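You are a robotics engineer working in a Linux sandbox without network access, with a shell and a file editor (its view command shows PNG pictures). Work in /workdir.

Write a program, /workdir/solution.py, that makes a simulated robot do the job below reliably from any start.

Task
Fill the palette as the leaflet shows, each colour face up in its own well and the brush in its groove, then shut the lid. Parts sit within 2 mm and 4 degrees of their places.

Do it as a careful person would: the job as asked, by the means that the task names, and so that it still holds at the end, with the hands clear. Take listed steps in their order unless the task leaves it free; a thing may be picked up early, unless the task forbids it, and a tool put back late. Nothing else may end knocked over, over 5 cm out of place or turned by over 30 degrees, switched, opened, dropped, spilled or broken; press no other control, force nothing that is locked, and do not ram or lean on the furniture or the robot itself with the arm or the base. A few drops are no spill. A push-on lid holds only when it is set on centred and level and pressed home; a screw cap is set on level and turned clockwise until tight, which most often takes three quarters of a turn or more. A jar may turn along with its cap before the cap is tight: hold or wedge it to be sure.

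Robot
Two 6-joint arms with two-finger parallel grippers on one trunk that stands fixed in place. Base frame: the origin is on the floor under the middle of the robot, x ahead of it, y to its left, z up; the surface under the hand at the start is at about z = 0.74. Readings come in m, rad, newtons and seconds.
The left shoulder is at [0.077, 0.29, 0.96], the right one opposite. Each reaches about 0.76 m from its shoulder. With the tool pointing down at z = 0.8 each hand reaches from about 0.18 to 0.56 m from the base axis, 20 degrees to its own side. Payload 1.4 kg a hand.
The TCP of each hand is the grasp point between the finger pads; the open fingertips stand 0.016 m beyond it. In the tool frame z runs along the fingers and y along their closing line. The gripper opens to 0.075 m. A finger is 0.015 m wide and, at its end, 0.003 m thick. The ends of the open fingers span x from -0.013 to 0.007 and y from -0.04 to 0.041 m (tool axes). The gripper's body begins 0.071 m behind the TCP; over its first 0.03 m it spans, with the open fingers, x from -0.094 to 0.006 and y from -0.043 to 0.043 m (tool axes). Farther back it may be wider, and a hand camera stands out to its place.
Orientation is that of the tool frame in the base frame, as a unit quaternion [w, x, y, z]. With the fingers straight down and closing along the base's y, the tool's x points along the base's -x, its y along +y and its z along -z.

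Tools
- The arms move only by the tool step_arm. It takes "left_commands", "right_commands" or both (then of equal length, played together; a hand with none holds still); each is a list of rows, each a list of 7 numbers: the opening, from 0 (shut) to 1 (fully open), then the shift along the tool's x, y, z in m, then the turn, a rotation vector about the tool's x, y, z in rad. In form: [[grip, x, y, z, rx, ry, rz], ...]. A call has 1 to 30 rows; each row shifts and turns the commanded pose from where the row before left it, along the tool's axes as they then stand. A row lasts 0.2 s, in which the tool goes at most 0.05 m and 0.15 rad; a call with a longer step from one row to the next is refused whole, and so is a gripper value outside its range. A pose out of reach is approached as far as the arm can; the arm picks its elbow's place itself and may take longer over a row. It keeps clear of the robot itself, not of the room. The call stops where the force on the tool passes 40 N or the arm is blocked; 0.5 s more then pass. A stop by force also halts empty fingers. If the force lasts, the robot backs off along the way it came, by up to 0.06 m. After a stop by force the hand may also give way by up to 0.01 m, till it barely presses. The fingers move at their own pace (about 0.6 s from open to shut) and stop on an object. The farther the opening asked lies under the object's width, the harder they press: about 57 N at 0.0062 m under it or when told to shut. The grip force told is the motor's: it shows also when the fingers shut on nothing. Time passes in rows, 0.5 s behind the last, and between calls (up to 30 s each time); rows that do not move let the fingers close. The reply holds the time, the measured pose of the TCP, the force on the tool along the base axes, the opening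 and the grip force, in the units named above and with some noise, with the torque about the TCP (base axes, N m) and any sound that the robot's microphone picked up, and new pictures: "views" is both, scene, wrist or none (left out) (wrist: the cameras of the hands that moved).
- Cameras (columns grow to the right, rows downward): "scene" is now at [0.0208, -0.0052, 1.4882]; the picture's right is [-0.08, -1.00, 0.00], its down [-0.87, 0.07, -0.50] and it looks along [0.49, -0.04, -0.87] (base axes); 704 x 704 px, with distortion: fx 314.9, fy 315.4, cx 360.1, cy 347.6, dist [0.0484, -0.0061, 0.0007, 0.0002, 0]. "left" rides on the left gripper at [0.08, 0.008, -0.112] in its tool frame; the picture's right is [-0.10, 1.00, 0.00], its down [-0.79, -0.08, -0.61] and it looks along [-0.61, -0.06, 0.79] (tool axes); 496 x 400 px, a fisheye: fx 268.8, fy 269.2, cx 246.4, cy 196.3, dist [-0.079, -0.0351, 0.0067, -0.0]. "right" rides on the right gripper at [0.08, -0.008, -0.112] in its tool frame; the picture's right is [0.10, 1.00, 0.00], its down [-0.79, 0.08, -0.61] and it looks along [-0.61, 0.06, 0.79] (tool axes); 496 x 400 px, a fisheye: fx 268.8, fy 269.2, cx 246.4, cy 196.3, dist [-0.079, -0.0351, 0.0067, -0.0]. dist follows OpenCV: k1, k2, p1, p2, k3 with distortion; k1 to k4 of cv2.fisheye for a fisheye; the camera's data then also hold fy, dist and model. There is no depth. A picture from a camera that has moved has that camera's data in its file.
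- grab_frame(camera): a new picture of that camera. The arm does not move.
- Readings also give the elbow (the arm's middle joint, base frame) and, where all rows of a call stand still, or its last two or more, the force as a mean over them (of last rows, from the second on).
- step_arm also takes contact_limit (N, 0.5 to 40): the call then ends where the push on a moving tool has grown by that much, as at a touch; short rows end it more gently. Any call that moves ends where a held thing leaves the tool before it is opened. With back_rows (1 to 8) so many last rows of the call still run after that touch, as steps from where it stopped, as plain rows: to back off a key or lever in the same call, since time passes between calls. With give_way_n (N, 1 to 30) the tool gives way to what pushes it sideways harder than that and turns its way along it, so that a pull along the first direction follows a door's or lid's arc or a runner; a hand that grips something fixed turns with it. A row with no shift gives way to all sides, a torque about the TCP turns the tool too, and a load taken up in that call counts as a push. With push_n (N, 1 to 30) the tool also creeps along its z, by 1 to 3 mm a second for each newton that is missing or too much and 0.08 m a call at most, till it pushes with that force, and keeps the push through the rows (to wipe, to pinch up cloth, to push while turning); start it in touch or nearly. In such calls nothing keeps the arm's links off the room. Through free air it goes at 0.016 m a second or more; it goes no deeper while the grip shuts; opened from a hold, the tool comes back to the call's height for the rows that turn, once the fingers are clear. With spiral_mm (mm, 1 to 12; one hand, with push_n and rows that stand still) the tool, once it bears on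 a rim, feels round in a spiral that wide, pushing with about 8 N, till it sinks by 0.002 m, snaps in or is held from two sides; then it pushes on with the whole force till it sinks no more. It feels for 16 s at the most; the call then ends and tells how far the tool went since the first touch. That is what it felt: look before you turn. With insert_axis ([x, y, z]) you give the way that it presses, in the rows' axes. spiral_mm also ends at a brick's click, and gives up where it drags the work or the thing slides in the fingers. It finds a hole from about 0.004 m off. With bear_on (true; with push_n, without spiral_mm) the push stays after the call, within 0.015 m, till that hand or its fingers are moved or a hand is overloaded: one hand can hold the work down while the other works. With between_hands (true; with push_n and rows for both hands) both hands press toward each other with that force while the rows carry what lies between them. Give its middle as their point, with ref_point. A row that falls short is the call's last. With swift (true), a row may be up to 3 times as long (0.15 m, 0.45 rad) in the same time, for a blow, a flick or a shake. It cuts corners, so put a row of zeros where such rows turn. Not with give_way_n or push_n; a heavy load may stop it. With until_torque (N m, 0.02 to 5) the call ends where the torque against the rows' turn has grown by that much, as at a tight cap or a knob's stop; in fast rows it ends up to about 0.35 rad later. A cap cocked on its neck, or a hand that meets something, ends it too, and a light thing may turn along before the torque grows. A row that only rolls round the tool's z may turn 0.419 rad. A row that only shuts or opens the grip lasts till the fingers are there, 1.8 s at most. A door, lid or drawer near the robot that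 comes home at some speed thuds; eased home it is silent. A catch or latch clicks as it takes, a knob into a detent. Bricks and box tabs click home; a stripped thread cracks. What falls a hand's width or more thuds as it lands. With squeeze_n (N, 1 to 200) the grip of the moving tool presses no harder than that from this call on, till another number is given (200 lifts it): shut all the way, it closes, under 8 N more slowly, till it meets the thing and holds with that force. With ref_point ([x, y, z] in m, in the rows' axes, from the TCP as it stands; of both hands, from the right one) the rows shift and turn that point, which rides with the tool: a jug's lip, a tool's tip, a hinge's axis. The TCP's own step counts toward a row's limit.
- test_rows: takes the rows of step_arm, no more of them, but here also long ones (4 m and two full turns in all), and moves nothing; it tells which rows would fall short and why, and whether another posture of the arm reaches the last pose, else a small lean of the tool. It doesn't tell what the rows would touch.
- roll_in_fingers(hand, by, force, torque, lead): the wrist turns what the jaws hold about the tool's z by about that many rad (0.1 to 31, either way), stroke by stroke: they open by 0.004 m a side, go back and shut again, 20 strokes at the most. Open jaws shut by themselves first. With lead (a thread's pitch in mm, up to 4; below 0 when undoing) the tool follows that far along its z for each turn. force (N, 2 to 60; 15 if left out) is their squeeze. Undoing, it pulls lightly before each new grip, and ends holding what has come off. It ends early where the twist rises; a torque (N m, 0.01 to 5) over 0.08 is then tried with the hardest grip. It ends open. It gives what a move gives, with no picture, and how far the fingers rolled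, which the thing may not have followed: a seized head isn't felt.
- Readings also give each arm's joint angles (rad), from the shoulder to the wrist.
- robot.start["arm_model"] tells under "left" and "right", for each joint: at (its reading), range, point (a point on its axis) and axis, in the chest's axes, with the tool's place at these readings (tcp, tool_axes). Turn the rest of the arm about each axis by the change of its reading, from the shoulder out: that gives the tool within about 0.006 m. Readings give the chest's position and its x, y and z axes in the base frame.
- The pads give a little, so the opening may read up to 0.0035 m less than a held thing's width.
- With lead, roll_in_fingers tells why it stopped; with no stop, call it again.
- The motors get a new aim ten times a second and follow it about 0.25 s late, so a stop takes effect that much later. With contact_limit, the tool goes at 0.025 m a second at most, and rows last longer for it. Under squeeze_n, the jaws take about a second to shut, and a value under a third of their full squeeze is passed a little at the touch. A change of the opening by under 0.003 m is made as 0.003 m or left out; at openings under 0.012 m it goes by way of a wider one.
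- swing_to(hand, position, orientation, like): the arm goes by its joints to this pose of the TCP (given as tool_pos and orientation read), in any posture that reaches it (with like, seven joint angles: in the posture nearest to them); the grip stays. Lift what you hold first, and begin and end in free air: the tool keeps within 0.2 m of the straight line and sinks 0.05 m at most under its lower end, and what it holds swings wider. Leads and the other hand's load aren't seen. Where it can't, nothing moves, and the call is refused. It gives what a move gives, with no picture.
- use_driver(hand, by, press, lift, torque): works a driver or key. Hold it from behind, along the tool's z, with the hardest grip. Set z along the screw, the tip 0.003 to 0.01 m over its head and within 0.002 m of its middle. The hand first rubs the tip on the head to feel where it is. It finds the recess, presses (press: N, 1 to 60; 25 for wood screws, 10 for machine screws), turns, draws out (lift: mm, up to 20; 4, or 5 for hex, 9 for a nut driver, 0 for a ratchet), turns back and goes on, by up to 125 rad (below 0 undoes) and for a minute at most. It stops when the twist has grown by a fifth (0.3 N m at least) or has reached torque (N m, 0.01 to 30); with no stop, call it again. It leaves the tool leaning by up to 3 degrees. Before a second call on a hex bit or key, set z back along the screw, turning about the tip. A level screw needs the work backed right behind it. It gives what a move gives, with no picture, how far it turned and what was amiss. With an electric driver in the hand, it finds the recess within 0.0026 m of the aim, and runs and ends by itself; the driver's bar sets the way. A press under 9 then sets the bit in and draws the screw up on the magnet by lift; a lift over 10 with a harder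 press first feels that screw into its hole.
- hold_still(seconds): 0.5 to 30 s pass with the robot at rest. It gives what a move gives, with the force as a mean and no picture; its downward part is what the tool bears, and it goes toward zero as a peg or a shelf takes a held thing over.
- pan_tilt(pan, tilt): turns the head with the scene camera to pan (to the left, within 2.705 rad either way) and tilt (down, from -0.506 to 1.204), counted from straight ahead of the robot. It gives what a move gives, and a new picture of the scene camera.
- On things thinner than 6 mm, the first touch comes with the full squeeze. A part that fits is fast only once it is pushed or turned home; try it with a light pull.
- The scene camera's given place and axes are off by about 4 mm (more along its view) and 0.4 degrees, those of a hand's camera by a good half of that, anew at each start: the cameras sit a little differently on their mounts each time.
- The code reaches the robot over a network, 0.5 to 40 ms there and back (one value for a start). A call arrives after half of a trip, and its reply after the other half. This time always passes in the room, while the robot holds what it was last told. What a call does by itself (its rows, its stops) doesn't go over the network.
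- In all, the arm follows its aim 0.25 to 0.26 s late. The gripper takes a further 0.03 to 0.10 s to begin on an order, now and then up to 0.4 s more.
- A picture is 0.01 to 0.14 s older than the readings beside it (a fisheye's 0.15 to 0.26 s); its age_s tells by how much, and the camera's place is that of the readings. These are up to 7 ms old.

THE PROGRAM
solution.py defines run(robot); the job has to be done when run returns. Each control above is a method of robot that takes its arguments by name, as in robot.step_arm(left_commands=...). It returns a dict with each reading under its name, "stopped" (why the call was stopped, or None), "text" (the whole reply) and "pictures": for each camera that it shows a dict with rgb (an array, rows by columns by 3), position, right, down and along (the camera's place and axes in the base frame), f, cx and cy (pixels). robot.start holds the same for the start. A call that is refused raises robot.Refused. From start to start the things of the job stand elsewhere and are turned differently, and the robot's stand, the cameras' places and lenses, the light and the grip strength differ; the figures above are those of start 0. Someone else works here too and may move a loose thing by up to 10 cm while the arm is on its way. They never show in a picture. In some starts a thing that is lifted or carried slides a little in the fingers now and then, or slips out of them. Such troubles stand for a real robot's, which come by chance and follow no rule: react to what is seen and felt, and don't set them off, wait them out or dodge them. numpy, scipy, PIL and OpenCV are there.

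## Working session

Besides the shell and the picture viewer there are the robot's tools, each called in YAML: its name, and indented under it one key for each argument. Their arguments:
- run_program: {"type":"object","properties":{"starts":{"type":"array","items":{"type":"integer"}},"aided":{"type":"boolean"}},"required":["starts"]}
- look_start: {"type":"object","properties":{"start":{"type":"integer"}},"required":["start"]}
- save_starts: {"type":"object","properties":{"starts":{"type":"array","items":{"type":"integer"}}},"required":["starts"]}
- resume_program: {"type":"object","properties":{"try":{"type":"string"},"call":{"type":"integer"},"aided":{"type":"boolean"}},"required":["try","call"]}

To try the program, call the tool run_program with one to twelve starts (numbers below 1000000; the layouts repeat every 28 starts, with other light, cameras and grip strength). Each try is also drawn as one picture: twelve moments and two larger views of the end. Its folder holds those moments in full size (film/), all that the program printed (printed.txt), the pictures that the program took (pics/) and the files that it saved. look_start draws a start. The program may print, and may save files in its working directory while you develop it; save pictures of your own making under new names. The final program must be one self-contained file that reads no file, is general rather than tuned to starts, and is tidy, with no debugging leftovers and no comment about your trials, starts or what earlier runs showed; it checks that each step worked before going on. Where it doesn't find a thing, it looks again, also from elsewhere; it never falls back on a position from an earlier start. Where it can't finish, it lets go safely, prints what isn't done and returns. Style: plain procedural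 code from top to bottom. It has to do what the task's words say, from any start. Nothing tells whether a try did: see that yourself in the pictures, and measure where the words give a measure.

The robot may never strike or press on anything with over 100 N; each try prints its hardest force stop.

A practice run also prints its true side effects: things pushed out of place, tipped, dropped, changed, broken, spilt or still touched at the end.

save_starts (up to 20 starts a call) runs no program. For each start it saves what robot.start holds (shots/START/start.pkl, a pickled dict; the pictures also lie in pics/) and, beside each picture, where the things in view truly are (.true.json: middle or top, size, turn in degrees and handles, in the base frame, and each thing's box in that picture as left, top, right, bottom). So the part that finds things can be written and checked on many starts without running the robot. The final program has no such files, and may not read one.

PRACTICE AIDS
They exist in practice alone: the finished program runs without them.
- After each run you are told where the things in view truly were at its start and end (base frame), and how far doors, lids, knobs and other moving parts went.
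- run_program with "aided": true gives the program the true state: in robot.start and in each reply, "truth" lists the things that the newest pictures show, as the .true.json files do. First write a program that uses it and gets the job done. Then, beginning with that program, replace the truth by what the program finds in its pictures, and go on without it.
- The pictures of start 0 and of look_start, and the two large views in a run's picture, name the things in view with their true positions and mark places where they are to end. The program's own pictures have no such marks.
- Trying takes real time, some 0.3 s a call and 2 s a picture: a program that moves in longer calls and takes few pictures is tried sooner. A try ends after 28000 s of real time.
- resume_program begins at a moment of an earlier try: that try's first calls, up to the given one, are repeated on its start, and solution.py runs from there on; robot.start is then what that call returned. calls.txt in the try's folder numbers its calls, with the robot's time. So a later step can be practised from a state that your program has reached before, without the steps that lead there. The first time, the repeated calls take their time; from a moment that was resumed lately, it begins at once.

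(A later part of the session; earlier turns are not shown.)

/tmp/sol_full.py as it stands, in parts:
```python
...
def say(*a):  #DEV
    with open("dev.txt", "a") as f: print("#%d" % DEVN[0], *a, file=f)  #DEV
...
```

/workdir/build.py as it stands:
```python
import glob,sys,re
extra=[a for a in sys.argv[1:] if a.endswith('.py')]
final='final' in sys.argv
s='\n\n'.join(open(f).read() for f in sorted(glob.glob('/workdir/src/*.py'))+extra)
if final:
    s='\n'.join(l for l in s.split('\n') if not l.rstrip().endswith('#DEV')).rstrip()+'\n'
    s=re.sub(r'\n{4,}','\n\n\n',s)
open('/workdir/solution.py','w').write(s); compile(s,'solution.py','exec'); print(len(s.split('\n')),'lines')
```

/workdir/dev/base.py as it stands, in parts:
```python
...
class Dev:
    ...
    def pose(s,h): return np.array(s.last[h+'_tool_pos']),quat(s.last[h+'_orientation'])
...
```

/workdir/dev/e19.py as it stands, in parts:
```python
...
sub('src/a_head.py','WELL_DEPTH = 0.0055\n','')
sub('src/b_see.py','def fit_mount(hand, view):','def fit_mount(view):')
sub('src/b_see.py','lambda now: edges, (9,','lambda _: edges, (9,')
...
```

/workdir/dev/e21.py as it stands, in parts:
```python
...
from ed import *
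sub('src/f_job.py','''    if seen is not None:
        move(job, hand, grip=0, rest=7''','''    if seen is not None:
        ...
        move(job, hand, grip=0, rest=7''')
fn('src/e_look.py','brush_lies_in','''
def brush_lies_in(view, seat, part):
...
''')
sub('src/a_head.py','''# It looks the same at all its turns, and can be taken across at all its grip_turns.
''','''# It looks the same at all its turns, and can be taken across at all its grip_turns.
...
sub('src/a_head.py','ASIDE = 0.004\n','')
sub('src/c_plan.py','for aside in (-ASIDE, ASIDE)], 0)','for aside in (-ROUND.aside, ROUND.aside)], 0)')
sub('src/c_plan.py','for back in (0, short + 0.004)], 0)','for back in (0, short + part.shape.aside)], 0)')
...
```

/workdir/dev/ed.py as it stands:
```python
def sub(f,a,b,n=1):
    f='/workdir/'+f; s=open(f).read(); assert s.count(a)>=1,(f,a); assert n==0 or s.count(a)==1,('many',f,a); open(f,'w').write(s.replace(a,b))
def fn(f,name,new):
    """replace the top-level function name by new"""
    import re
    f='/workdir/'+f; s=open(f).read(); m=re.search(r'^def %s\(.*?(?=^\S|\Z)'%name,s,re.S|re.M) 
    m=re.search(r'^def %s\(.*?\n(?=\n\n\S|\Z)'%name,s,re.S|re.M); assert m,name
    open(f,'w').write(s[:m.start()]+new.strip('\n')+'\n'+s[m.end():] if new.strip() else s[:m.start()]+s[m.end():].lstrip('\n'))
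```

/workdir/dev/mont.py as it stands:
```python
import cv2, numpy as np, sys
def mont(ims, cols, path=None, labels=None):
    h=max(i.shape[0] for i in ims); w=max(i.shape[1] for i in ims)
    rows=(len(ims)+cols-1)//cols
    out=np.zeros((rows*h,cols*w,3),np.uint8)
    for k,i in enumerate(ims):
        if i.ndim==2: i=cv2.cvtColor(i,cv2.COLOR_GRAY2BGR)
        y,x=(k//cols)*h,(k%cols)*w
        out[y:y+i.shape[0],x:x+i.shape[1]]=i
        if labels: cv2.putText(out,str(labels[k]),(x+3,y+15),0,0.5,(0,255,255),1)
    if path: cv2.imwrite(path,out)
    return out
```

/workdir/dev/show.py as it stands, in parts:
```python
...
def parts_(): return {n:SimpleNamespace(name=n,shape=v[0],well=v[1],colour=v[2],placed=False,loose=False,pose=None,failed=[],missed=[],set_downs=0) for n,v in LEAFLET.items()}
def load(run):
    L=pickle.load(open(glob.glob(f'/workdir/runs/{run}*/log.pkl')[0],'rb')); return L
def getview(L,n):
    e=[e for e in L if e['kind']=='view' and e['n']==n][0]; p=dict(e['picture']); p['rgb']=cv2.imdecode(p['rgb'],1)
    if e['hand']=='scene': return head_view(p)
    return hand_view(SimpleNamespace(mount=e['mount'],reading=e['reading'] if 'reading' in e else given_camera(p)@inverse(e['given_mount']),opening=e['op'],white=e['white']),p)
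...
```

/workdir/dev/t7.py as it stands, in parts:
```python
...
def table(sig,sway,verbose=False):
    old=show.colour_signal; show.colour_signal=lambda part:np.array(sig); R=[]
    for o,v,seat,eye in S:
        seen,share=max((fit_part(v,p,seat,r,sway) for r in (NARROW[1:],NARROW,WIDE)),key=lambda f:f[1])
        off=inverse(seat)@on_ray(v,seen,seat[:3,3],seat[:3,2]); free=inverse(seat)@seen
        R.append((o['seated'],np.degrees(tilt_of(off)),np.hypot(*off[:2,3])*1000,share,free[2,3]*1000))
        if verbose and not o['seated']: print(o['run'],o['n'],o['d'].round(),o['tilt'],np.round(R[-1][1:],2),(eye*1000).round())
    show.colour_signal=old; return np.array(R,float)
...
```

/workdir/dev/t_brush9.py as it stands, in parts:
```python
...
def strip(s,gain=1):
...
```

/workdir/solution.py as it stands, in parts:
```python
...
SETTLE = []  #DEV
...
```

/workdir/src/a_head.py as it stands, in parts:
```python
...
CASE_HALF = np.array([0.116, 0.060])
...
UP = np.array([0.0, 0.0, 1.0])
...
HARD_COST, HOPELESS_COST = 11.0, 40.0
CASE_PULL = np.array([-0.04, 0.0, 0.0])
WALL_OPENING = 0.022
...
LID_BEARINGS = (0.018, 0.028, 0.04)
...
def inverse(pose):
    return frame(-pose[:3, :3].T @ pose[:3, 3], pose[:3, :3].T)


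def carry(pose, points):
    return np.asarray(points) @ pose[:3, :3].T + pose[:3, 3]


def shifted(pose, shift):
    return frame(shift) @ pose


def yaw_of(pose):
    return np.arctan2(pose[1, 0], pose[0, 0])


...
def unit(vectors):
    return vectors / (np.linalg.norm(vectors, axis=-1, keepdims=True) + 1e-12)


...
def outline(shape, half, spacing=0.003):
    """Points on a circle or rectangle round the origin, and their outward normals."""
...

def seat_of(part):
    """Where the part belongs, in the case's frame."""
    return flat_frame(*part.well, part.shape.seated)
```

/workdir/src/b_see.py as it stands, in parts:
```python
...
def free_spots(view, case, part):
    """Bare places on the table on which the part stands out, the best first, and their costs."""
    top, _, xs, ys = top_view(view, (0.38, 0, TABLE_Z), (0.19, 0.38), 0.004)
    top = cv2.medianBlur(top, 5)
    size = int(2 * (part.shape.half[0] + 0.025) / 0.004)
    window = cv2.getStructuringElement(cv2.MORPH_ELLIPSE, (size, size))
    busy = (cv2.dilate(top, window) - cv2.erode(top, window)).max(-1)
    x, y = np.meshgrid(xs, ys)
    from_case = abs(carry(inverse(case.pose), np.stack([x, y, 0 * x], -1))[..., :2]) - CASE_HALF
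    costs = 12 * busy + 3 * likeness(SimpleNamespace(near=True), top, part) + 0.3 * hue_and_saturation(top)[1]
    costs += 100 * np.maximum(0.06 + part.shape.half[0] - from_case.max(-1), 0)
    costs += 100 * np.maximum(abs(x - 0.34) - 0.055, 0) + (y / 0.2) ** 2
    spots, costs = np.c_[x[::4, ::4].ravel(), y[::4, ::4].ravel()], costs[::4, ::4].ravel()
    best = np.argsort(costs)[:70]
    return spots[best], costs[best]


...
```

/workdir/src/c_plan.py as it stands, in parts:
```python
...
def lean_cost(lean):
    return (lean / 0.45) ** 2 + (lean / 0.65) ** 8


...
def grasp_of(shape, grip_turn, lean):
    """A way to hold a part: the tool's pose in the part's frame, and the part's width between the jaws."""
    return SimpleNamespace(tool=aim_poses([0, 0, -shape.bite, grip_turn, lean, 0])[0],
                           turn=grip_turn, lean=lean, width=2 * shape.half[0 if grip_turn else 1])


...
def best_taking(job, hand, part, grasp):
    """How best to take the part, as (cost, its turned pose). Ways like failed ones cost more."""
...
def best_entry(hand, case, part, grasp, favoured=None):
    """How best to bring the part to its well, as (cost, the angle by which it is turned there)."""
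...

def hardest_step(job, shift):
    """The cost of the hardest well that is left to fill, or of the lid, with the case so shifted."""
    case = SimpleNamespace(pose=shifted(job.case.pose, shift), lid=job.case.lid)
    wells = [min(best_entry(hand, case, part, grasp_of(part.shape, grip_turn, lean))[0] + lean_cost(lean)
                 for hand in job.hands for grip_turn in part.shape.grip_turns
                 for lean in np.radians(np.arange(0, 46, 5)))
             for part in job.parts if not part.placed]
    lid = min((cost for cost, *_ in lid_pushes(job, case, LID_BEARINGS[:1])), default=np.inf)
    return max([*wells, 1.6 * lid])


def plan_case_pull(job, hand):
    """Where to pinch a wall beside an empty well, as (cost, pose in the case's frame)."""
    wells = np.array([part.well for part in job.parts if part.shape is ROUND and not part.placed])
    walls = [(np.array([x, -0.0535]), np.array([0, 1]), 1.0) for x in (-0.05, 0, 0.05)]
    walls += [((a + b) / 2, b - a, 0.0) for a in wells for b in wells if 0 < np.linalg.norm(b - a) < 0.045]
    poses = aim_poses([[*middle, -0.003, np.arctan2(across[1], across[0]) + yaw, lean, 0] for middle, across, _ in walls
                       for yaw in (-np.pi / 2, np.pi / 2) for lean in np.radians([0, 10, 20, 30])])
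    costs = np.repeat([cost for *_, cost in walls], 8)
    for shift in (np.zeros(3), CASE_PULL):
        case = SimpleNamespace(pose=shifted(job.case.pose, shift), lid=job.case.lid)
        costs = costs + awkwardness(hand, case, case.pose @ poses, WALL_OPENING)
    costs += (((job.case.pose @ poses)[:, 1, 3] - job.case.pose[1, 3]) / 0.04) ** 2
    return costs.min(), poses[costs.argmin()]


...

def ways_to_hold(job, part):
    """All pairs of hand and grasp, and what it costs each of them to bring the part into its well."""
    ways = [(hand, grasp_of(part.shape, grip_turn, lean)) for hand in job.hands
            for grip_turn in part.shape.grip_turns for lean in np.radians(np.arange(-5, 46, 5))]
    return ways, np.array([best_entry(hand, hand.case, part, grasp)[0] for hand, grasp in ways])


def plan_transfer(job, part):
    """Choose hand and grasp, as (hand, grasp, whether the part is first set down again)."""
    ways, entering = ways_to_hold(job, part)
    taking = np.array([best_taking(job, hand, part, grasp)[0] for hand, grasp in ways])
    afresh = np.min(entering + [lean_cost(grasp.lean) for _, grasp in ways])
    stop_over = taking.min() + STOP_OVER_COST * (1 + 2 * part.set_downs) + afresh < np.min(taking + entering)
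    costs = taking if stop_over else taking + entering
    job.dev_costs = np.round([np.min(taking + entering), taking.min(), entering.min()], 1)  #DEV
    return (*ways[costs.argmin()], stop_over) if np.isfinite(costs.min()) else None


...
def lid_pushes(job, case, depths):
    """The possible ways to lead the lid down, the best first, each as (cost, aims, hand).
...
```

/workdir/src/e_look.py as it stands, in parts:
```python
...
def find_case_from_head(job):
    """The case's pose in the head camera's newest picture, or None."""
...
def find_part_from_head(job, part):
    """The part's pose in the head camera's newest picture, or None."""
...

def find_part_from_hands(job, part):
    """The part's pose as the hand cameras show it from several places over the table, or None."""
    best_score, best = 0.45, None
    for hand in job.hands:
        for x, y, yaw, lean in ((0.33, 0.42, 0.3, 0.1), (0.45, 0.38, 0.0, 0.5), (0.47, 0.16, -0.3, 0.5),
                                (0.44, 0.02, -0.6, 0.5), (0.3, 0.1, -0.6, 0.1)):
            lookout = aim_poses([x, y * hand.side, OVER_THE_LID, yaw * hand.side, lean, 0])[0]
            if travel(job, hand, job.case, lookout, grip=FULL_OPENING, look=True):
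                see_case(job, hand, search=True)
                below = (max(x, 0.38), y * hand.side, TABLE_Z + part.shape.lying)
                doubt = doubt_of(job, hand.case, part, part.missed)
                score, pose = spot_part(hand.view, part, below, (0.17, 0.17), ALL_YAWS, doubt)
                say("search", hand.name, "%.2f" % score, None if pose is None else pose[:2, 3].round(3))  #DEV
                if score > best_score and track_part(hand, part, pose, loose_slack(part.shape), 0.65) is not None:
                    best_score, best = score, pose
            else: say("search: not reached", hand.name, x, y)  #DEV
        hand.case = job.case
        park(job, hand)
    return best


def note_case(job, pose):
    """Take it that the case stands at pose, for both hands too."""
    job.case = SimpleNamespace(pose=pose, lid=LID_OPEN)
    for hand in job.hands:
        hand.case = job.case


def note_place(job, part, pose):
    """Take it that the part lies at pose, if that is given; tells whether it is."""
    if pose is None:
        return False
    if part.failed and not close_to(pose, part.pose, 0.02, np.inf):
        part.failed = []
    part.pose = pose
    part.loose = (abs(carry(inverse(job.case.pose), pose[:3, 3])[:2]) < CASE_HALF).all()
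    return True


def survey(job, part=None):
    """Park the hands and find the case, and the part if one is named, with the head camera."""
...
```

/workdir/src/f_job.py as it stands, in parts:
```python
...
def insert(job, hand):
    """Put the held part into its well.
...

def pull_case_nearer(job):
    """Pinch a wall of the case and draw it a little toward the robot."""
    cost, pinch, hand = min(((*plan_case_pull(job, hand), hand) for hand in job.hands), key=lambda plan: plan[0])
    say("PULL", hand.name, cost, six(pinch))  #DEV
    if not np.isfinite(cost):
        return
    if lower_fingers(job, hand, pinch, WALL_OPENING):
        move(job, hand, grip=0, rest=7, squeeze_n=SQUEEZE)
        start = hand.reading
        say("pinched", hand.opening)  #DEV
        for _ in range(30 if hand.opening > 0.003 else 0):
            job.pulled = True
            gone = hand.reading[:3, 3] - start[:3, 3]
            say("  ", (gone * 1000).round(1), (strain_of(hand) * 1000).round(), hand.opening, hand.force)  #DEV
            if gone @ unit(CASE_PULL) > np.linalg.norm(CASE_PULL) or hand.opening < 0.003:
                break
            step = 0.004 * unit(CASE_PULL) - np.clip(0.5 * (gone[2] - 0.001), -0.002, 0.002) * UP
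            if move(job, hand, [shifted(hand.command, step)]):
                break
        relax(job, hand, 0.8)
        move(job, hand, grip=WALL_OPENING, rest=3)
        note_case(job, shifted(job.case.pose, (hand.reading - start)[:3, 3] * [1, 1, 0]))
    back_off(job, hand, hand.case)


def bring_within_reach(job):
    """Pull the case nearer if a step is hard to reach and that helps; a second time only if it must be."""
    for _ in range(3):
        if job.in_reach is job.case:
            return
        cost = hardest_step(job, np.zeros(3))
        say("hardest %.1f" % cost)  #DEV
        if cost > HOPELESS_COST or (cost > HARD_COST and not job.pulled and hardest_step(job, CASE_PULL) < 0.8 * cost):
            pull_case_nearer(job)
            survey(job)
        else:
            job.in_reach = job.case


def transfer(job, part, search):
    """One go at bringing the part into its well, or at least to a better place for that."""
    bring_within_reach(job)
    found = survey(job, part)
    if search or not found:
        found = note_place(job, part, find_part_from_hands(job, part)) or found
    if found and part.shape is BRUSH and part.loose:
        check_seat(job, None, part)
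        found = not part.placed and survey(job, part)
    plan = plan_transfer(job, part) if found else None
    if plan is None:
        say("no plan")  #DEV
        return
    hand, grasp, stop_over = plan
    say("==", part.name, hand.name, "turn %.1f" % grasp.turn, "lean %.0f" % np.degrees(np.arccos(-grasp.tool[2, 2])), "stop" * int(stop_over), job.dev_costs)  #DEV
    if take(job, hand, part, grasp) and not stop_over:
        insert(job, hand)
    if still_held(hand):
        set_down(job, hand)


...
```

```bash
cd /workdir; for r in 021_start40 024_start124 028_start180 029_start208 036_start236; do echo == $r; grep -E "case at|hardest|PULL|== (purple|brown)" runs/$r/dev.txt 2>/dev/null| head -12; done; echo; echo "picks with high taking cost:"; grep -H "== " runs/02[4-9]*/dev.txt runs/03*/dev.txt runs/04*/dev.txt | sed 's/\[ */[/' | python -c "
import sys,re
for l in sys.stdin:
    m=re.search(r'\[(\S+)\s+(\S+)\s+(\S+)\s*\]',l)
    if m and float(m.group(2))>5: print(l.strip())
" | cut -c1-120 | head -60
```

```text
== 021_start40
#1 case at [ 0.511 -0.013] -23.0
#9 PULL right 0.6122741718462426 [-11.77 -4.33 16.93 | -32.3 157.0 5.7]
#13 case at [ 0.506 -0.013] -24.0
#14 == purple left turn 0.0 lean 5 stop [15.2  3.6  4.2]
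#21 == purple right turn 0.0 lean 30  [6.4 0.  4.2]
#80 == brown left turn 0.0 lean 5 stop [12.6  5.1  1.2]
#87 == brown right turn 0.0 lean 20  [1.9 0.  1.2]
#225 case at [ 0.498 -0.013] -24.0
#240 case at [ 0.509 -0.013] -24.0
== 024_start124
#1 case at [ 0.515 -0.019] -23.0
#8 == purple left turn 0.0 lean 5 stop [14.9  3.1  4.2]
#15 == purple right turn 0.0 lean 30  [6.1 0.  4.2]
#64 == brown left turn 0.0 lean 40 stop [15.8 10.5  1. ]
#72 == brown right turn 0.0 lean 25  [2. 0. 1.]
== 028_start180
#1 case at [ 0.52  -0.015] -23.0
#7 hardest 14.3
#7 PULL right 1.2550934457209395 [-31.00 -4.84 13.93 | -116.4 116.4 20.5]
#11 hardest 6.8
#12 == purple left turn 0.0 lean 45 stop [22.1 12.8  3.1]
#20 == purple right turn 0.0 lean 30  [4.6 0.  3.1]
#75 case at [ 0.485 -0.018] -27.0
#75 == brown left turn 0.0 lean 40 stop [14.7 10.6  0.6]
#77 hardest 6.6
#78 == brown left turn 0.0 lean 40 stop [20.3 16.1  0.6]
#83 == brown left turn 0.0 lean 5 stop [27.  15.5  0.6]
#88 == brown left turn 0.0 lean 5 stop [26.9 23.3  0.6]
== 029_start208
== 036_start236

picks with high taking cost:
runs/024_start114/dev.txt:#13 == purple left turn 0.0 lean 45 stop [22.6 13.8  4.9]
runs/024_start114/dev.txt:#71 == brown left turn 0.0 lean 5  [13.1 11.   0.1]
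runs/024_start124/dev.txt:#64 == brown left turn 0.0 lean 40 stop [15.8 10.5  1. ]
runs/024_start127/dev.txt:#84 == blue right turn 0.0 lean 35  [10.2  8.7  0. ]
runs/024_start127/dev.txt:#91 == blue right turn 0.0 lean 5  [7.9 7.4 0. ]
runs/024_start127/dev.txt:#95 == blue right turn 0.0 lean 20  [8.5 8.1 0. ]
runs/024_start127/dev.txt:#97 == blue right turn 0.0 lean 5  [8.5 8.1 0. ]
runs/024_start127/dev.txt:#100 == blue right turn 0.0 lean 40 stop [12.7 10.7  0. ]
runs/024_start127/dev.txt:#195 == brush right turn 0.0 lean 25  [7.7 7.1 0. ]
runs/024_start129/dev.txt:#120 == blue right turn 0.0 lean 40 stop [13.5 10.1  0.3]
runs/024_start129/dev.txt:#231 == cream left turn 0.0 lean 30 stop [21.3  9.6  3.9]
runs/025_start159/dev.txt:#158 == cream right turn 1.6 lean 30  [10.1  7.2  2.9]
runs/025_start163/dev.txt:#172 == cream right turn 1.6 lean 30  [8.5 5.8 2.7]
runs/025_start163/dev.txt:#194 == cream right turn 1.6 lean 30  [16.  13.3  2.7]
runs/025_start163/dev.txt:#239 == cream right turn 1.6 lean 30  [13.4 10.7  2.7]
runs/025_start163/dev.txt:#269 == cream right turn 1.6 lean 30  [9.9 7.1 2.8]
runs/025_start163/dev.txt:#286 == cream right turn 1.6 lean 40  [33.1 27.5  2.8]
runs/025_start163/dev.txt:#324 == cream right turn 1.6 lean 30  [9.8 7.  2.7]
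runs/025_start163/dev.txt:#341 == cream right turn 1.6 lean 30  [18.2 15.4  2.7]
runs/027_start170/dev.txt:#12 == purple left turn 0.0 lean 45 stop [26.2 14.9  4.9]
runs/027_start170/dev.txt:#76 == brown left turn 0.0 lean 40 stop [15.  12.3  0.1]
runs/027_start178/dev.txt:#34 == purple right turn 0.0 lean 35  [13.1  6.5  5.4]
runs/027_start178/dev.txt:#175 == cream right turn 0.0 lean 30 stop [26.   8.4  8.6]
runs/027_start178/dev.txt:#178 == cream right turn 0.0 lean 30 stop [28.6 11.   8.6]
runs/027_start178/dev.txt:#181 == cream right turn 0.0 lean 30 stop [29.6 12.5  8.6]
runs/027_start178/dev.txt:#184 == cream left turn 0.0 lean 5 stop [30.8 14.   8.6]
runs/027_start178/dev.txt:#187 == cream right turn 0.0 lean 30 stop [30.8 14.   9. ]
runs/027_start178/dev.txt:#199 == cream right turn 0.0 lean 30 stop [32.8 15.2  8.6]
runs/027_start178/dev.txt:#201 == cream right turn 0.0 lean 30 stop [33.8 16.7  8.6]
runs/027_start178/dev.txt:#203 == cream left turn 0.0 lean 5 stop [34.2 16.9  8.6]
runs/027_start180/dev.txt:#12 == purple left turn 0.0 lean 45 stop [22.4 13.   3.1]
runs/027_start180/dev.txt:#74 == brown left turn 0.0 lean 40 stop [14.6 10.4  0.6]
runs/027_start180/dev.txt:#77 == brown left turn 0.0 lean 40 stop [16.8 12.7  0.6]
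runs/027_start180/dev.txt:#80 == brown left turn 0.0 lean 40 stop [18.2 14.   0.6]
runs/027_start180/dev.txt:#83 == brown left turn 0.0 lean 40 stop [18.9 14.7  0.6]
runs/027_start180/dev.txt:#96 == brown left turn 0.0 lean 40 stop [21.7 17.5  0.6]
runs/027_start180/dev.txt:#102 == brown left turn 0.0 lean 5 stop [23.7 16.5  0.6]
runs/027_start180/dev.txt:#104 == brown left turn 0.0 lean 5 stop [23.8 18.   0.6]
runs/027_start180/dev.txt:#106 == brown left turn 0.0 lean 45 stop [23.7 19.1  0.6]
runs/027_start180/dev.txt:#109 == brown left turn 0.0 lean 5 stop [24.2 18.3  0.6]
runs/027_start180/dev.txt:#121 == brown left turn 0.0 lean 40 stop [25.4 21.2  0.6]
runs/027_start180/dev.txt:#128 == brown left turn 0.0 lean 5 stop [27.3 17.9  0.6]
runs/027_start183/dev.txt:#87 == blue right turn 0.0 lean 40 stop [11.9  9.4  0. ]
runs/027_start183/dev.txt:#171 == brush right turn 0.0 lean 25  [7.8 7.2 0. ]
runs/027_start185/dev.txt:#102 == blue right turn 0.0 lean 40 stop [14.6 10.   0.3]
runs/027_start185/dev.txt:#106 == blue right turn 0.0 lean 40 stop [15.  10.5  0.3]
runs/028_start180/dev.txt:#12 == purple left turn 0.0 lean 45 stop [22.1 12.8  3.1]
runs/028_start180/dev.txt:#75 == brown left turn 0.0 lean 40 stop [14.7 10.6  0.6]
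runs/028_start180/dev.txt:#78 == brown left turn 0.0 lean 40 stop [20.3 16.1  0.6]
runs/028_start180/dev.txt:#83 == brown left turn 0.0 lean 5 stop [27.  15.5  0.6]
runs/028_start180/dev.txt:#88 == brown left turn 0.0 lean 5 stop [26.9 23.3  0.6]
runs/028_start180/dev.txt:#103 == brown left turn 0.0 lean 45 stop [30.5 25.8  0.6]
runs/033_start213/dev.txt:#101 == blue right turn 0.0 lean 40 stop [13.4  8.8  0.3]
runs/035_start226/dev.txt:#16 == purple left turn 0.0 lean 45 stop [23.5 13.7  3.2]
runs/035_start226/dev.txt:#84 == brown left turn 0.0 lean 40 stop [16.  10.8  0.1]
runs/035_start233/dev.txt:#219 == brush right turn 0.0 lean 25  [6.9 5.7 0.1]
runs/041_start30/dev.txt:#16 == purple left turn 0.0 lean 45 stop [23.6 14.1  3.2]
runs/041_start30/dev.txt:#109 == brown left turn 0.0 lean 40 stop [15.7 10.9  0.1]
runs/041_start35/dev.txt:#27 == purple right turn 0.0 lean 30  [7.8 5.3 2.5]
runs/042_start183/dev.txt:#100 == blue right turn 0.0 lean 40 stop [12.3  9.8  0. ]
```

```bash
cd /workdir; cat > dev/t_pull.py <<'E'
import sys; sys.path.insert(0,'/workdir/dev')
from show import *
import show, re, os
show.say=lambda *a:None
from multiprocessing import Pool
def mkjob(d):
    L=pickle.load(open(d+'/log.pkl','rb'))
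    e=[e for e in L if e['kind']=='view' and e['hand']=='scene'][0]
    hands=[]
    for name,side in (('left',1),('right',-1)):
        v=[x for x in L if x['kind']=='view' and x['hand']==name][0]
        hands.append(SimpleNamespace(name=name,side=side,shoulder=np.array([0.06,0.3*side,0.96]),mount=v['given_mount']))
    job=SimpleNamespace(hands=hands,parts=list(parts_().values()),scene=getview(L,e['n']),case=None,case_score=0,pulled=False,in_reach=None)
    note_case(job,find_case_from_head(job))
    for p in job.parts: note_place(job,p,find_part_from_head(job,p))
    return job
def one(d):
    job=mkjob(d); c0=job.case; out=[]
    for ang in (None,180,150,210,120,240,90,270):
        shift=np.zeros(3) if ang is None else 0.04*np.array([np.cos(np.radians(ang)),np.sin(np.radians(ang)),0])
        job.case=c0; w=hardest_step(job,shift)
        job.case=SimpleNamespace(pose=shifted(c0.pose,shift),lid=c0.lid)
        picks=[min(best_taking(job,h,p,grasp_of(p.shape,g,l))[0] for h in job.hands for g in p.shape.grip_turns for l in np.radians(np.arange(-5,46,5))) for p in job.parts]
        gap=min(np.linalg.norm(np.maximum(abs(carry(inverse(job.case.pose),p.pose[:3,3])[:2])-CASE_HALF,0)) for p in job.parts)
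        out.append('%4.1f/%4.1f%s/%2.0f'%(w,max(picks),job.parts[np.argmax(picks)].name[:2],gap*1000))
    return '%2d %s %4.0f '%(int(d.split('start')[1])%28,c0.pose[:2,3].round(2),np.degrees(yaw_of(c0.pose)))+' | '.join(out)
if __name__=='__main__':
    ds={}
    for d in sorted(glob.glob('/workdir/runs/0[234]*_start*')):
        if os.path.exists(d+'/log.pkl') and 'mount' in open(d+'/dev.txt').read(): ds[int(d.split('start')[1])%28]=d
    print(len(ds),'none,180,150,210,120,240,90,270')
    with Pool(2) as p:
        for r in p.imap(one,[ds[k] for k in sorted(ds)]): print(r)
E
time python dev/t_pull.py
```

```text
28 none,180,150,210,120,240,90,270
 0 [ 0.45 -0.02]  -41  5.0/ 3.8br/69 |  4.4/ 2.2pu/78 |  4.4/10.0pu/62 |  4.4/ 1.7br/57 |  4.4/14.7br/42 |  4.9/ 1.7br/42 |  4.6/16.2br/29 |  5.0/ 1.7br/43
 1 [ 0.47 -0.02]  -85  9.1/ 3.0br/60 |  6.9/ 3.0br/60 |  6.7/ 3.0br/39 |  6.7/ 3.0br/78 |  6.9/ 3.0br/24 |  7.1/ 3.0br/62 |  8.0/ 3.0br/20 |  7.8/ 3.0br/55
 2 [0.49 0.01]   -3 13.5/16.0pu/57 |  9.4/15.2pu/60 |  9.2/19.3br/39 |  8.8/10.0pu/79 |  9.5/ infpu/24 | 10.9/ 6.9pu/93 | 11.1/ infpu/17 | 16.5/ 6.3pu/97
 3 [0.5 0.1]   22  8.6/ 3.3br/115 |  6.9/ 3.3br/110 |  6.9/ 3.4pu/90 |  7.0/ 3.3br/114 |  7.0/ 9.6br/76 |  8.0/ 3.3br/95 |  7.9/10.2br/77 |  9.5/ 3.3br/82
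 4 [ 0.56 -0.08]  -82 20.3/ 2.4br/54 | 11.5/ 2.4br/60 | 12.9/ 2.4br/63 | 11.4/ 2.4br/39 | 16.4/ 2.4br/50 | 13.0/ 2.4br/23 | 22.2/ 2.4br/48 | 16.6/ 2.4br/14
 5 [ 0.42 -0.13] -142  4.4/ 5.1br/79 |  4.4/ 3.4br/77 |  4.4/ 3.2br/58 |  4.4/ 4.2br/98 |  4.4/ 3.2br/47 |  4.4/ 9.8br/114 |  4.5/ 3.2br/44 |  4.4/12.9br/115
 6 [0.45 0.07]  -78  5.9/ 1.5br/58 |  4.7/ 1.5br/59 |  4.6/ 2.6br/41 |  5.1/ 1.5br/76 |  5.0/10.1br/29 |  5.6/ 1.5br/59 |  5.6/ 5.9br/18 |  6.6/ 1.5br/50
 7 [ 0.48 -0.01]  -85 10.4/ 3.2br/75 |  7.7/ 3.2br/72 |  7.6/ 3.2br/52 |  7.6/ 3.2br/79 |  8.0/ 3.2br/39 |  7.9/ 3.2br/63 |  9.1/ 3.2br/35 |  9.2/ 3.2br/56
 8 [0.47 0.03]  -17 11.4/ 2.2br/91 |  5.8/ 2.2br/79 |  7.5/ 2.2br/100 |  5.1/ 2.2br/62 |  9.2/ 2.2br/116 |  6.0/ 2.2br/52 | 10.1/ 2.2br/105 |  8.0/ 2.2br/53
 9 [ 0.53 -0.09] -143 11.0/ 3.0br/75 |  7.9/ 5.0br/96 |  8.7/ 3.5br/95 |  7.7/12.2bl/77 | 10.5/ 3.0br/93 |  7.9/14.8bl/57 | 12.7/ 2.8br/100 |  8.7/19.3bl/40
10 [0.49 0.01]    1 12.3/ 1.9br/141 |  9.2/ 1.9br/140 |  9.2/ 1.9br/121 | 10.4/ 1.9br/123 |  9.2/ 3.8br/106 | 12.5/ 1.9br/108 | 10.9/ 5.3br/101 | 15.3/ 1.9br/102
11 [0.55 0.07]  -42 23.9/ 2.5br/86 | 11.7/ 2.5br/82 | 16.3/ 2.5br/66 | 10.8/ 2.5br/70 | 19.2/ 2.5br/50 | 12.3/ 2.5br/69 |  inf/ 2.5br/47 | 18.4/ 2.5br/78
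12 [ 0.51 -0.01]  -23 12.1/10.6br/56 |  5.8/12.7pu/67 |  7.2/18.6pu/46 |  5.3/ 3.4pu/83 | 11.1/ infpu/27 |  6.8/ 3.0br/92 | 16.9/ infbr/16 |  9.3/ 3.0br/96
13 [ 0.61 -0.06]  176  inf/ 3.6br/104 | 19.1/ 3.6br/106 | 25.1/ 3.6br/86 | 18.1/ 3.6br/126 |  inf/ 3.6br/70 | 20.8/ 3.8br/115 |  inf/ 3.6br/64 | 27.3/ 3.8br/110
14 [ 0.45 -0.02] -115  5.4/ 3.5br/57 |  4.5/ 4.9br/64 |  4.9/ 4.0br/44 |  4.5/ 6.4br/81 |  5.2/ 3.5br/25 |  4.7/10.0bl/72 |  5.8/ 3.5br/18 |  5.1/14.5bl/51
15 [ 0.45 -0.16] -170  6.0/ 9.1bl/95 |  5.8/ 6.1bl/102 |  5.8/ 2.9cr/121 |  5.6/12.9bl/82 |  5.9/ 2.9cr/126 |  4.9/17.1bl/64 |  7.3/ 2.9cr/124 |  4.9/15.1bl/56
16 [0.43 0.06]    9  6.9/ 2.2br/116 |  6.3/ 2.2br/116 |  6.3/ 3.6pu/96 |  6.4/ 2.2br/101 |  6.3/ 8.3br/83 |  6.7/ 2.2br/85 |  6.5/ 9.0br/81 |  7.4/ 2.2br/76
17 [ 0.51 -0.12]  173  9.0/10.8bl/87 |  8.3/11.3bl/82 |  8.5/ 6.6bl/103 |  8.3/16.8bl/63 |  9.0/ 3.4br/119 |  8.5/19.2bl/50 | 10.0/ 3.4br/112 |  9.0/20.8bl/48
18 [ 0.47 -0.07] -138  6.4/ 3.9br/61 |  4.4/ 3.9br/61 |  4.4/ 3.0br/40 |  4.5/ 5.7br/79 |  4.4/ 2.7br/23 |  5.6/13.0bl/86 |  4.8/ 2.6br/27 |  6.8/14.7bl/69
19 [0.49 0.04] -131  6.4/ 2.9br/70 |  5.3/ 2.9br/60 |  5.5/ 2.4br/40 |  5.2/ 4.3br/80 |  6.4/ 2.1br/32 |  5.3/ 8.4bl/97 |  7.6/ 2.1br/36 |  5.9/11.8bl/82
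20 [ 0.42 -0.03]  -99  5.6/ 2.6br/78 |  4.5/ 2.7br/84 |  5.0/ 2.6br/63 |  4.5/ 3.3br/97 |  5.4/ 2.6br/47 |  4.7/ 3.2br/77 |  6.2/ 2.6br/38 |  5.2/ 2.9br/58
21 [0.52 0.05]  -24 17.6/ 2.9br/97 | 11.5/ 2.9br/81 | 11.4/ 2.9br/94 | 10.8/ 2.9br/65 | 12.4/ 4.0br/75 | 12.1/ 2.9br/57 | 14.5/11.2br/66 | 19.0/ 2.9br/61
22 [ 0.5  -0.01]  -15 14.5/ 2.9br/100 |  6.8/ 2.9br/89 |  8.3/ 5.2pu/103 |  6.1/ 2.9br/71 | 12.8/ 9.0pu/85 |  7.3/ 2.9br/61 | 14.7/12.2pu/74 | 11.3/ 2.9br/61
23 [ 0.46 -0.02]  -61  6.1/ 3.2br/59 |  5.1/ 2.8br/58 |  5.1/ 7.9br/38 |  5.3/ 2.8br/62 |  5.1/14.8br/20 |  5.8/ 2.8br/42 |  5.4/18.4br/23 |  6.6/ 2.8br/28
24 [0.46 0.06]  -13  9.2/ 2.7br/121 |  6.9/ 2.7br/112 |  7.1/ 2.7br/125 |  5.9/ 2.7br/93 |  7.9/ 2.7br/107 |  6.9/ 2.7br/82 |  8.1/ 4.7pu/98 |  8.7/ 2.7br/82
25 [ 0.54 -0.03]  -60 10.2/ 2.2br/66 |  8.0/ 2.2br/64 |  7.8/ 2.2br/43 |  8.5/ 2.2br/51 |  8.3/ 3.9br/28 | 10.2/ 2.2br/45 |  9.4/ 3.1br/31 | 12.3/ 2.2br/57
26 [ 0.55 -0.12] -103 11.0/ 1.8br/61 |  8.0/ 1.8br/67 |  8.7/ 1.8br/48 |  8.0/ 1.8br/60 | 10.0/ 1.8br/32 |  9.0/ 1.8br/49 | 11.9/ 1.8br/23 | 10.8/ 1.8br/49
27 [0.42 0.05]  -15  5.1/ 1.9br/86 |  4.7/ 1.9br/76 |  4.7/ 1.9br/97 |  4.7/ 1.9br/58 |  5.7/ 1.9br/114 |  4.7/ 1.9br/48 |  6.5/ 1.9br/125 |  4.7/ 1.9br/47
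real	6m29.302s
user	12m39.106s
sys	0m5.348s
```

```bash
cd /workdir; python - <<'E'
import sys; sys.path.insert(0,'dev')
from ed import *
sub('src/a_head.py','CASE_PULL = np.array([-0.04, 0.0, 0.0])','CASE_PULLS = [-0.04 * np.array([np.cos(angle), np.sin(angle), 0]) for angle in np.radians([0, -25, 25, -50, 50])]')
fn('src/c_plan.py','hardest_step','''def off_case(case, points):
    """How far points lie outside the case's outline, along its length and its width."""
    return abs(carry(inverse(case.pose), points)[..., :2]) - CASE_HALF


def hardest_step(job, beside, shift):
    """With the case so shifted, the highest cost of a well that is left, the lid or taking a part beside it."""
    case = SimpleNamespace(pose=shifted(job.case.pose, shift), lid=job.case.lid)
    then = SimpleNamespace(**{**vars(job), "case": case})
    wells = [min(best_entry(hand, case, part, grasp)[0] + lean_cost(grasp.lean) for hand, grasp in ways_to_hold(job, part))
             for part in job.parts if not part.placed]
    takings = [min(2 * HOPELESS_COST, *(best_taking(then, hand, part, grasp)[0] for hand, grasp in ways_to_hold(job, part)))
               for part in beside]
    lid = min((cost for cost, *_ in lid_pushes(job, case, LID_BEARINGS[:1])), default=np.inf)
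    return max([*wells, *takings, 1.6 * lid])


def choose_pull(job, beside):
    """The shift of the case that best eases a hard step, or None; a second one only if it must be."""
    def cost_of(pull):
        gaps = [off_case(job.case, part.pose[:3, 3] - pull).max() for part in beside]
        return hardest_step(job, beside, pull) + 60 * abs(pull[1]) + 200 * max(0.05 - min(gaps, default=1), 0)

    now = hardest_step(job, beside, np.zeros(3))
    say("hardest %.1f" % now, [part.name for part in beside])  #DEV
    if now < (HOPELESS_COST if job.pulled else HARD_COST):
        return None
    costs = [cost_of(pull) for pull in CASE_PULLS]
    say("pulls", np.round(costs, 1))  #DEV
    return CASE_PULLS[np.argmin(costs)] if min(costs) <= 0.8 * now else None
''')
sub('src/c_plan.py','def plan_case_pull(job, hand):','def plan_case_pull(job, hand, pull):')
sub('src/c_plan.py','for shift in (np.zeros(3), CASE_PULL):','for shift in (np.zeros(3), pull):')
sub('src/c_plan.py','''    costs += (((job.case.pose @ poses)[:, 1, 3] - job.case.pose[1, 3]) / 0.04) ** 2''',
'''    costs += (poses[:, :3, 3] @ job.case.pose[:3, :3].T @ np.cross(UP, unit(pull)) / 0.04) ** 2''')
fn('src/c_plan.py','ways_to_hold','''def ways_to_hold(job, part):
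    """All pairs of hand and grasp."""
    return [(hand, grasp_of(part.shape, grip_turn, lean)) for hand in job.hands
            for grip_turn in part.shape.grip_turns for lean in np.radians(np.arange(-5, 46, 5))]


def entering_costs(part, ways):
    return np.array([best_entry(hand, hand.case, part, grasp)[0] for hand, grasp in ways])
''')
s=open('src/c_plan.py').read()
s=s.replace('''    ways, entering = ways_to_hold(job, part)
    taking = np.array''','''    ways = ways_to_hold(job, part)
    entering = entering_costs(part, ways)
    taking = np.array''')
s=s.replace('''    ways, entering = ways_to_hold(job, part)
    taker, grasp = ways[np.argmin(entering + [''','''    ways = ways_to_hold(job, part)
    taker, grasp = ways[np.argmin(entering_costs(part, ways) + [''')
open('src/c_plan.py','w').write(s)
# off_case belongs with the geometry
s=open('src/c_plan.py').read()
i=s.index('def off_case'); j=s.index('def hardest_step'); blk=s[i:j]; open('src/c_plan.py','w').write(s[:i]+s[j:])
sub('src/a_head.py','def seat_of(part):',blk.replace('''How far points lie outside the case's outline, along its length and its width.''','''How far points lie outside the case's outline.''').replace('return abs(carry(inverse(case.pose), points)[..., :2]) - CASE_HALF','return (abs(carry(inverse(case.pose), points)[..., :2]) - CASE_HALF).max(-1)')+'def seat_of(part):')
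sub('src/c_plan.py','off_case(job.case, part.pose[:3, 3] - pull).max() for','off_case(job.case, part.pose[:3, 3] - pull) for')
sub('src/b_see.py','''    from_case = abs(carry(inverse(case.pose), np.stack([x, y, 0 * x], -1))[..., :2]) - CASE_HALF
''','')
sub('src/b_see.py','- from_case.max(-1), 0)','- off_case(case, np.stack([x, y, 0 * x], -1)), 0)')
sub('src/e_look.py','''        part.failed = []
    part.pose = pose
    part.loose = (abs(carry(inverse(job.case.pose), pose[:3, 3])[:2]) < CASE_HALF).all()''','''        part.failed, job.in_reach = [], None
    part.pose = pose
    part.loose = off_case(job.case, pose[:3, 3]) < 0''')
sub('src/e_look.py','def find_part_from_hands(job, part):','''def parts_beside_case(job):
    """Copies of the parts that the head camera's newest picture shows near enough to the case to be crowded by it."""
    seen = [SimpleNamespace(**{**vars(part), "pose": find_part_from_head(job, part), "failed": []})
            for part in job.parts if not (part.placed or part.loose)]
    return [part for part in seen if part.pose is not None and 0 < off_case(job.case, part.pose[:3, 3]) < 0.14]


def find_part_from_hands(job, part):''')
s=open('src/f_job.py').read()
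s=s.replace('''def pull_case_nearer(job):
    """Pinch a wall of the case and draw it a little toward the robot."""
    cost, pinch, hand = min(((*plan_case_pull(job, hand), hand)''','''def pull_case(job, pull):
    """Pinch a wall of the case and draw it so far over the table."""
    cost, pinch, hand = min(((*plan_case_pull(job, hand, pull), hand)''')
s=s.replace('CASE_PULL)','pull)')
open('src/f_job.py','w').write(s)
fn('src/f_job.py','bring_within_reach','''def bring_within_reach(job):
    """Pull the case a little if a step is hard as things stand now; tells whether that was tried."""
    for tries in range(3):
        pull = None if job.in_reach is job.case else choose_pull(job, parts_beside_case(job))
        if pull is None:
            job.in_reach = job.case
            return tries > 0
        pull_case(job, pull)
        survey(job)
    return True
''')
sub('src/f_job.py','''    bring_within_reach(job)
    found = survey(job, part)
''','''    found = survey(job, part)
    if bring_within_reach(job):
        found = survey(job, part)
''')
E
grep -n "CASE_PULL\|ways_to_hold\|pull_case" src/*.py; cat > dev/t_pull2.py <<'E'
import sys; sys.path.insert(0,'/workdir/dev')
from show import *
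import show, t_pull, os, time
from multiprocessing import Pool
def one(d):
    job=t_pull.mkjob(d); log=[]
    for p in job.parts: p.pose=None
    show.say=lambda *a: log.append(' '.join(map(str,a))) if a[0].startswith(('hardest','pulls')) else None
    t=time.process_time(); pull=choose_pull(job,parts_beside_case(job))
    plans=None if pull is None else [round(plan_case_pull(job,h,pull)[0],1) for h in job.hands]
    return '%2d'%(int(d.split('start')[1])%28),None if pull is None else (pull*1000).round(),plans,*log,'%.0fs'%(time.process_time()-t)
if __name__=='__main__':
    ds={}
    for d in sorted(glob.glob('/workdir/runs/0[234]*_start*')):
        if os.path.exists(d+'/log.pkl') and 'mount' in open(d+'/dev.txt').read(): ds[int(d.split('start')[1])%28]=d
    with Pool(2) as p:
        for r in p.imap(one,[ds[k] for k in sorted(ds)]): print(*r)
E
OMP_NUM_THREADS=1 python dev/t_pull2.py
```

```text
src/a_head.py:70:CASE_PULLS = [-0.04 * np.array([np.cos(angle), np.sin(angle), 0]) for angle in np.radians([0, -25, 25, -50, 50])]
src/c_plan.py:155:    wells = [min(best_entry(hand, case, part, grasp)[0] + lean_cost(grasp.lean) for hand, grasp in ways_to_hold(job, part))
src/c_plan.py:157:    takings = [min(2 * HOPELESS_COST, *(best_taking(then, hand, part, grasp)[0] for hand, grasp in ways_to_hold(job, part)))
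src/c_plan.py:173:    costs = [cost_of(pull) for pull in CASE_PULLS]
src/c_plan.py:175:    return CASE_PULLS[np.argmin(costs)] if min(costs) <= 0.8 * now else None
src/c_plan.py:210:def ways_to_hold(job, part):
src/c_plan.py:222:    ways = ways_to_hold(job, part)
src/c_plan.py:235:    ways = ways_to_hold(job, part)
src/f_job.py:279:def pull_case(job, pull):
src/f_job.py:311:        pull_case(job, pull)
 0 None None hardest 5.0 ['purple', 'orange', 'brown', 'blue', 'green'] 11s
 1 None None hardest 9.1 ['purple', 'red', 'brown', 'blue', 'green', 'brush'] 11s
 2 [-26. -31.  -0.] [np.float64(1.8), np.float64(1.0)] hardest 16.0 ['purple', 'brown', 'green'] pulls [15.2 82.5 12.3 86.2 11.6] 16s
 3 None None hardest 8.6 ['purple', 'brown', 'blue'] 10s
 4 [-40.  -0.  -0.] [np.float64(6.8), np.float64(1.3)] hardest 20.3 ['purple', 'orange', 'brown', 'blue', 'brush'] pulls [11.5 13.5 13.9 16.8 18.3] 17s
 5 None None hardest 4.3 ['purple', 'red', 'brown', 'green'] 10s
 6 None None hardest 5.9 ['purple', 'red', 'brown', 'blue', 'green', 'brush'] 10s
 7 None None hardest 10.4 ['purple', 'brown', 'blue'] 10s
 8 [-40.  -0.  -0.] [np.float64(1.5), np.float64(1.2)] hardest 11.4 ['blue'] pulls [ 5.8  8.2  6.1 11.1  7.3] 15s
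 9 [-40.  -0.  -0.] [np.float64(5.9), np.float64(1.2)] hardest 11.0 ['orange', 'brown', 'blue', 'brush'] pulls [ 7.9  9.5 11.1 11.8 16.8] 17s
10 [-40.  -0.  -0.] [np.float64(1.1), np.float64(1.2)] hardest 12.3 [] pulls [ 9.2 10.2 11.  11.1 13.3] 14s
11 [-40.  -0.  -0.] [np.float64(1.3), np.float64(6.9)] hardest 23.9 ['purple', 'red', 'brown', 'blue'] pulls [11.7 16.2 11.8 20.5 13.3] 16s
12 [-36. -17.  -0.] [np.float64(2.2), np.float64(1.0)] hardest 12.1 ['purple', 'brown', 'green'] pulls [12.7 19.4  6.3 25.7  7.9] 16s
13 [-36. -17.  -0.] [np.float64(8.2), np.float64(5.0)] hardest inf ['purple', 'brown'] pulls [19.1 25.4 19.1  inf 21.2] 16s
14 None None hardest 5.4 ['purple', 'red', 'orange', 'brown', 'blue', 'green', 'brush'] 10s
15 None None hardest 9.1 ['blue', 'brush'] 10s
16 None None hardest 6.9 ['purple', 'brown', 'blue'] 10s
17 None None hardest 10.8 ['blue', 'brush'] 10s
18 None None hardest 6.4 ['purple', 'red', 'brown', 'blue', 'brush'] 10s
19 None None hardest 6.4 ['purple', 'red', 'brown', 'blue', 'green', 'brush'] 10s
20 None None hardest 5.6 ['purple', 'brown', 'blue', 'brush'] 11s
21 [-40.  -0.  -0.] [np.float64(1.4), np.float64(2.5)] hardest 17.6 ['purple', 'brown', 'blue'] pulls [11.5 12.4 11.8 13.6 13.2] 16s
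22 [-40.  -0.  -0.] [np.float64(1.8), np.float64(1.2)] hardest 14.5 ['purple', 'blue'] pulls [ 6.8  8.8  7.1 13.2  8.8] 15s
23 None None hardest 6.1 ['purple', 'red', 'orange', 'brown', 'blue', 'green', 'brush'] 10s
24 None None hardest 9.2 ['purple', 'blue'] 10s
25 None None hardest 10.2 ['purple', 'red', 'orange', 'brown', 'blue'] 10s
26 None None hardest 11.0 ['purple', 'red', 'brown', 'blue', 'green'] 11s
27 None None hardest 5.1 ['blue'] 10s
```

```bash
cd /workdir; python - <<'E'
import sys; sys.path.insert(0,'dev')
from ed import *
sub('src/c_plan.py','+ 60 * abs(pull[1])','+ 80 * abs(pull[1])')
sub('src/c_plan.py','if min(costs) <= 0.8 * now else None','if min(costs) <= now - 2 else None')
E
python build.py; python -m pyflakes solution.py 2>/dev/null | head; python -c "import ast;ast.parse(open('/workdir/solution.py').read())"; for r in runs/042*; do echo $r $(grep -c "BAD GRIP" $r/dev.txt) $(grep -c "== brush" $r/dev.txt) $(grep -c "== " $r/dev.txt) $(grep -c "SETTLE STOP" $r/dev.txt); done
```

```text
1980 lines
runs/042_start141 0 1 11 0
runs/042_start16 0 1 13 0
runs/042_start183 0 1 16 0
runs/042_start209 0 2 22 0
runs/042_start237 2 3 21 0
runs/042_start36 0 1 12 0
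runs/042_start38 0 1 16 0
runs/042_start40 2 0 19 38
runs/042_start43 0 1 16 0
runs/042_start45 0 1 21 0
```

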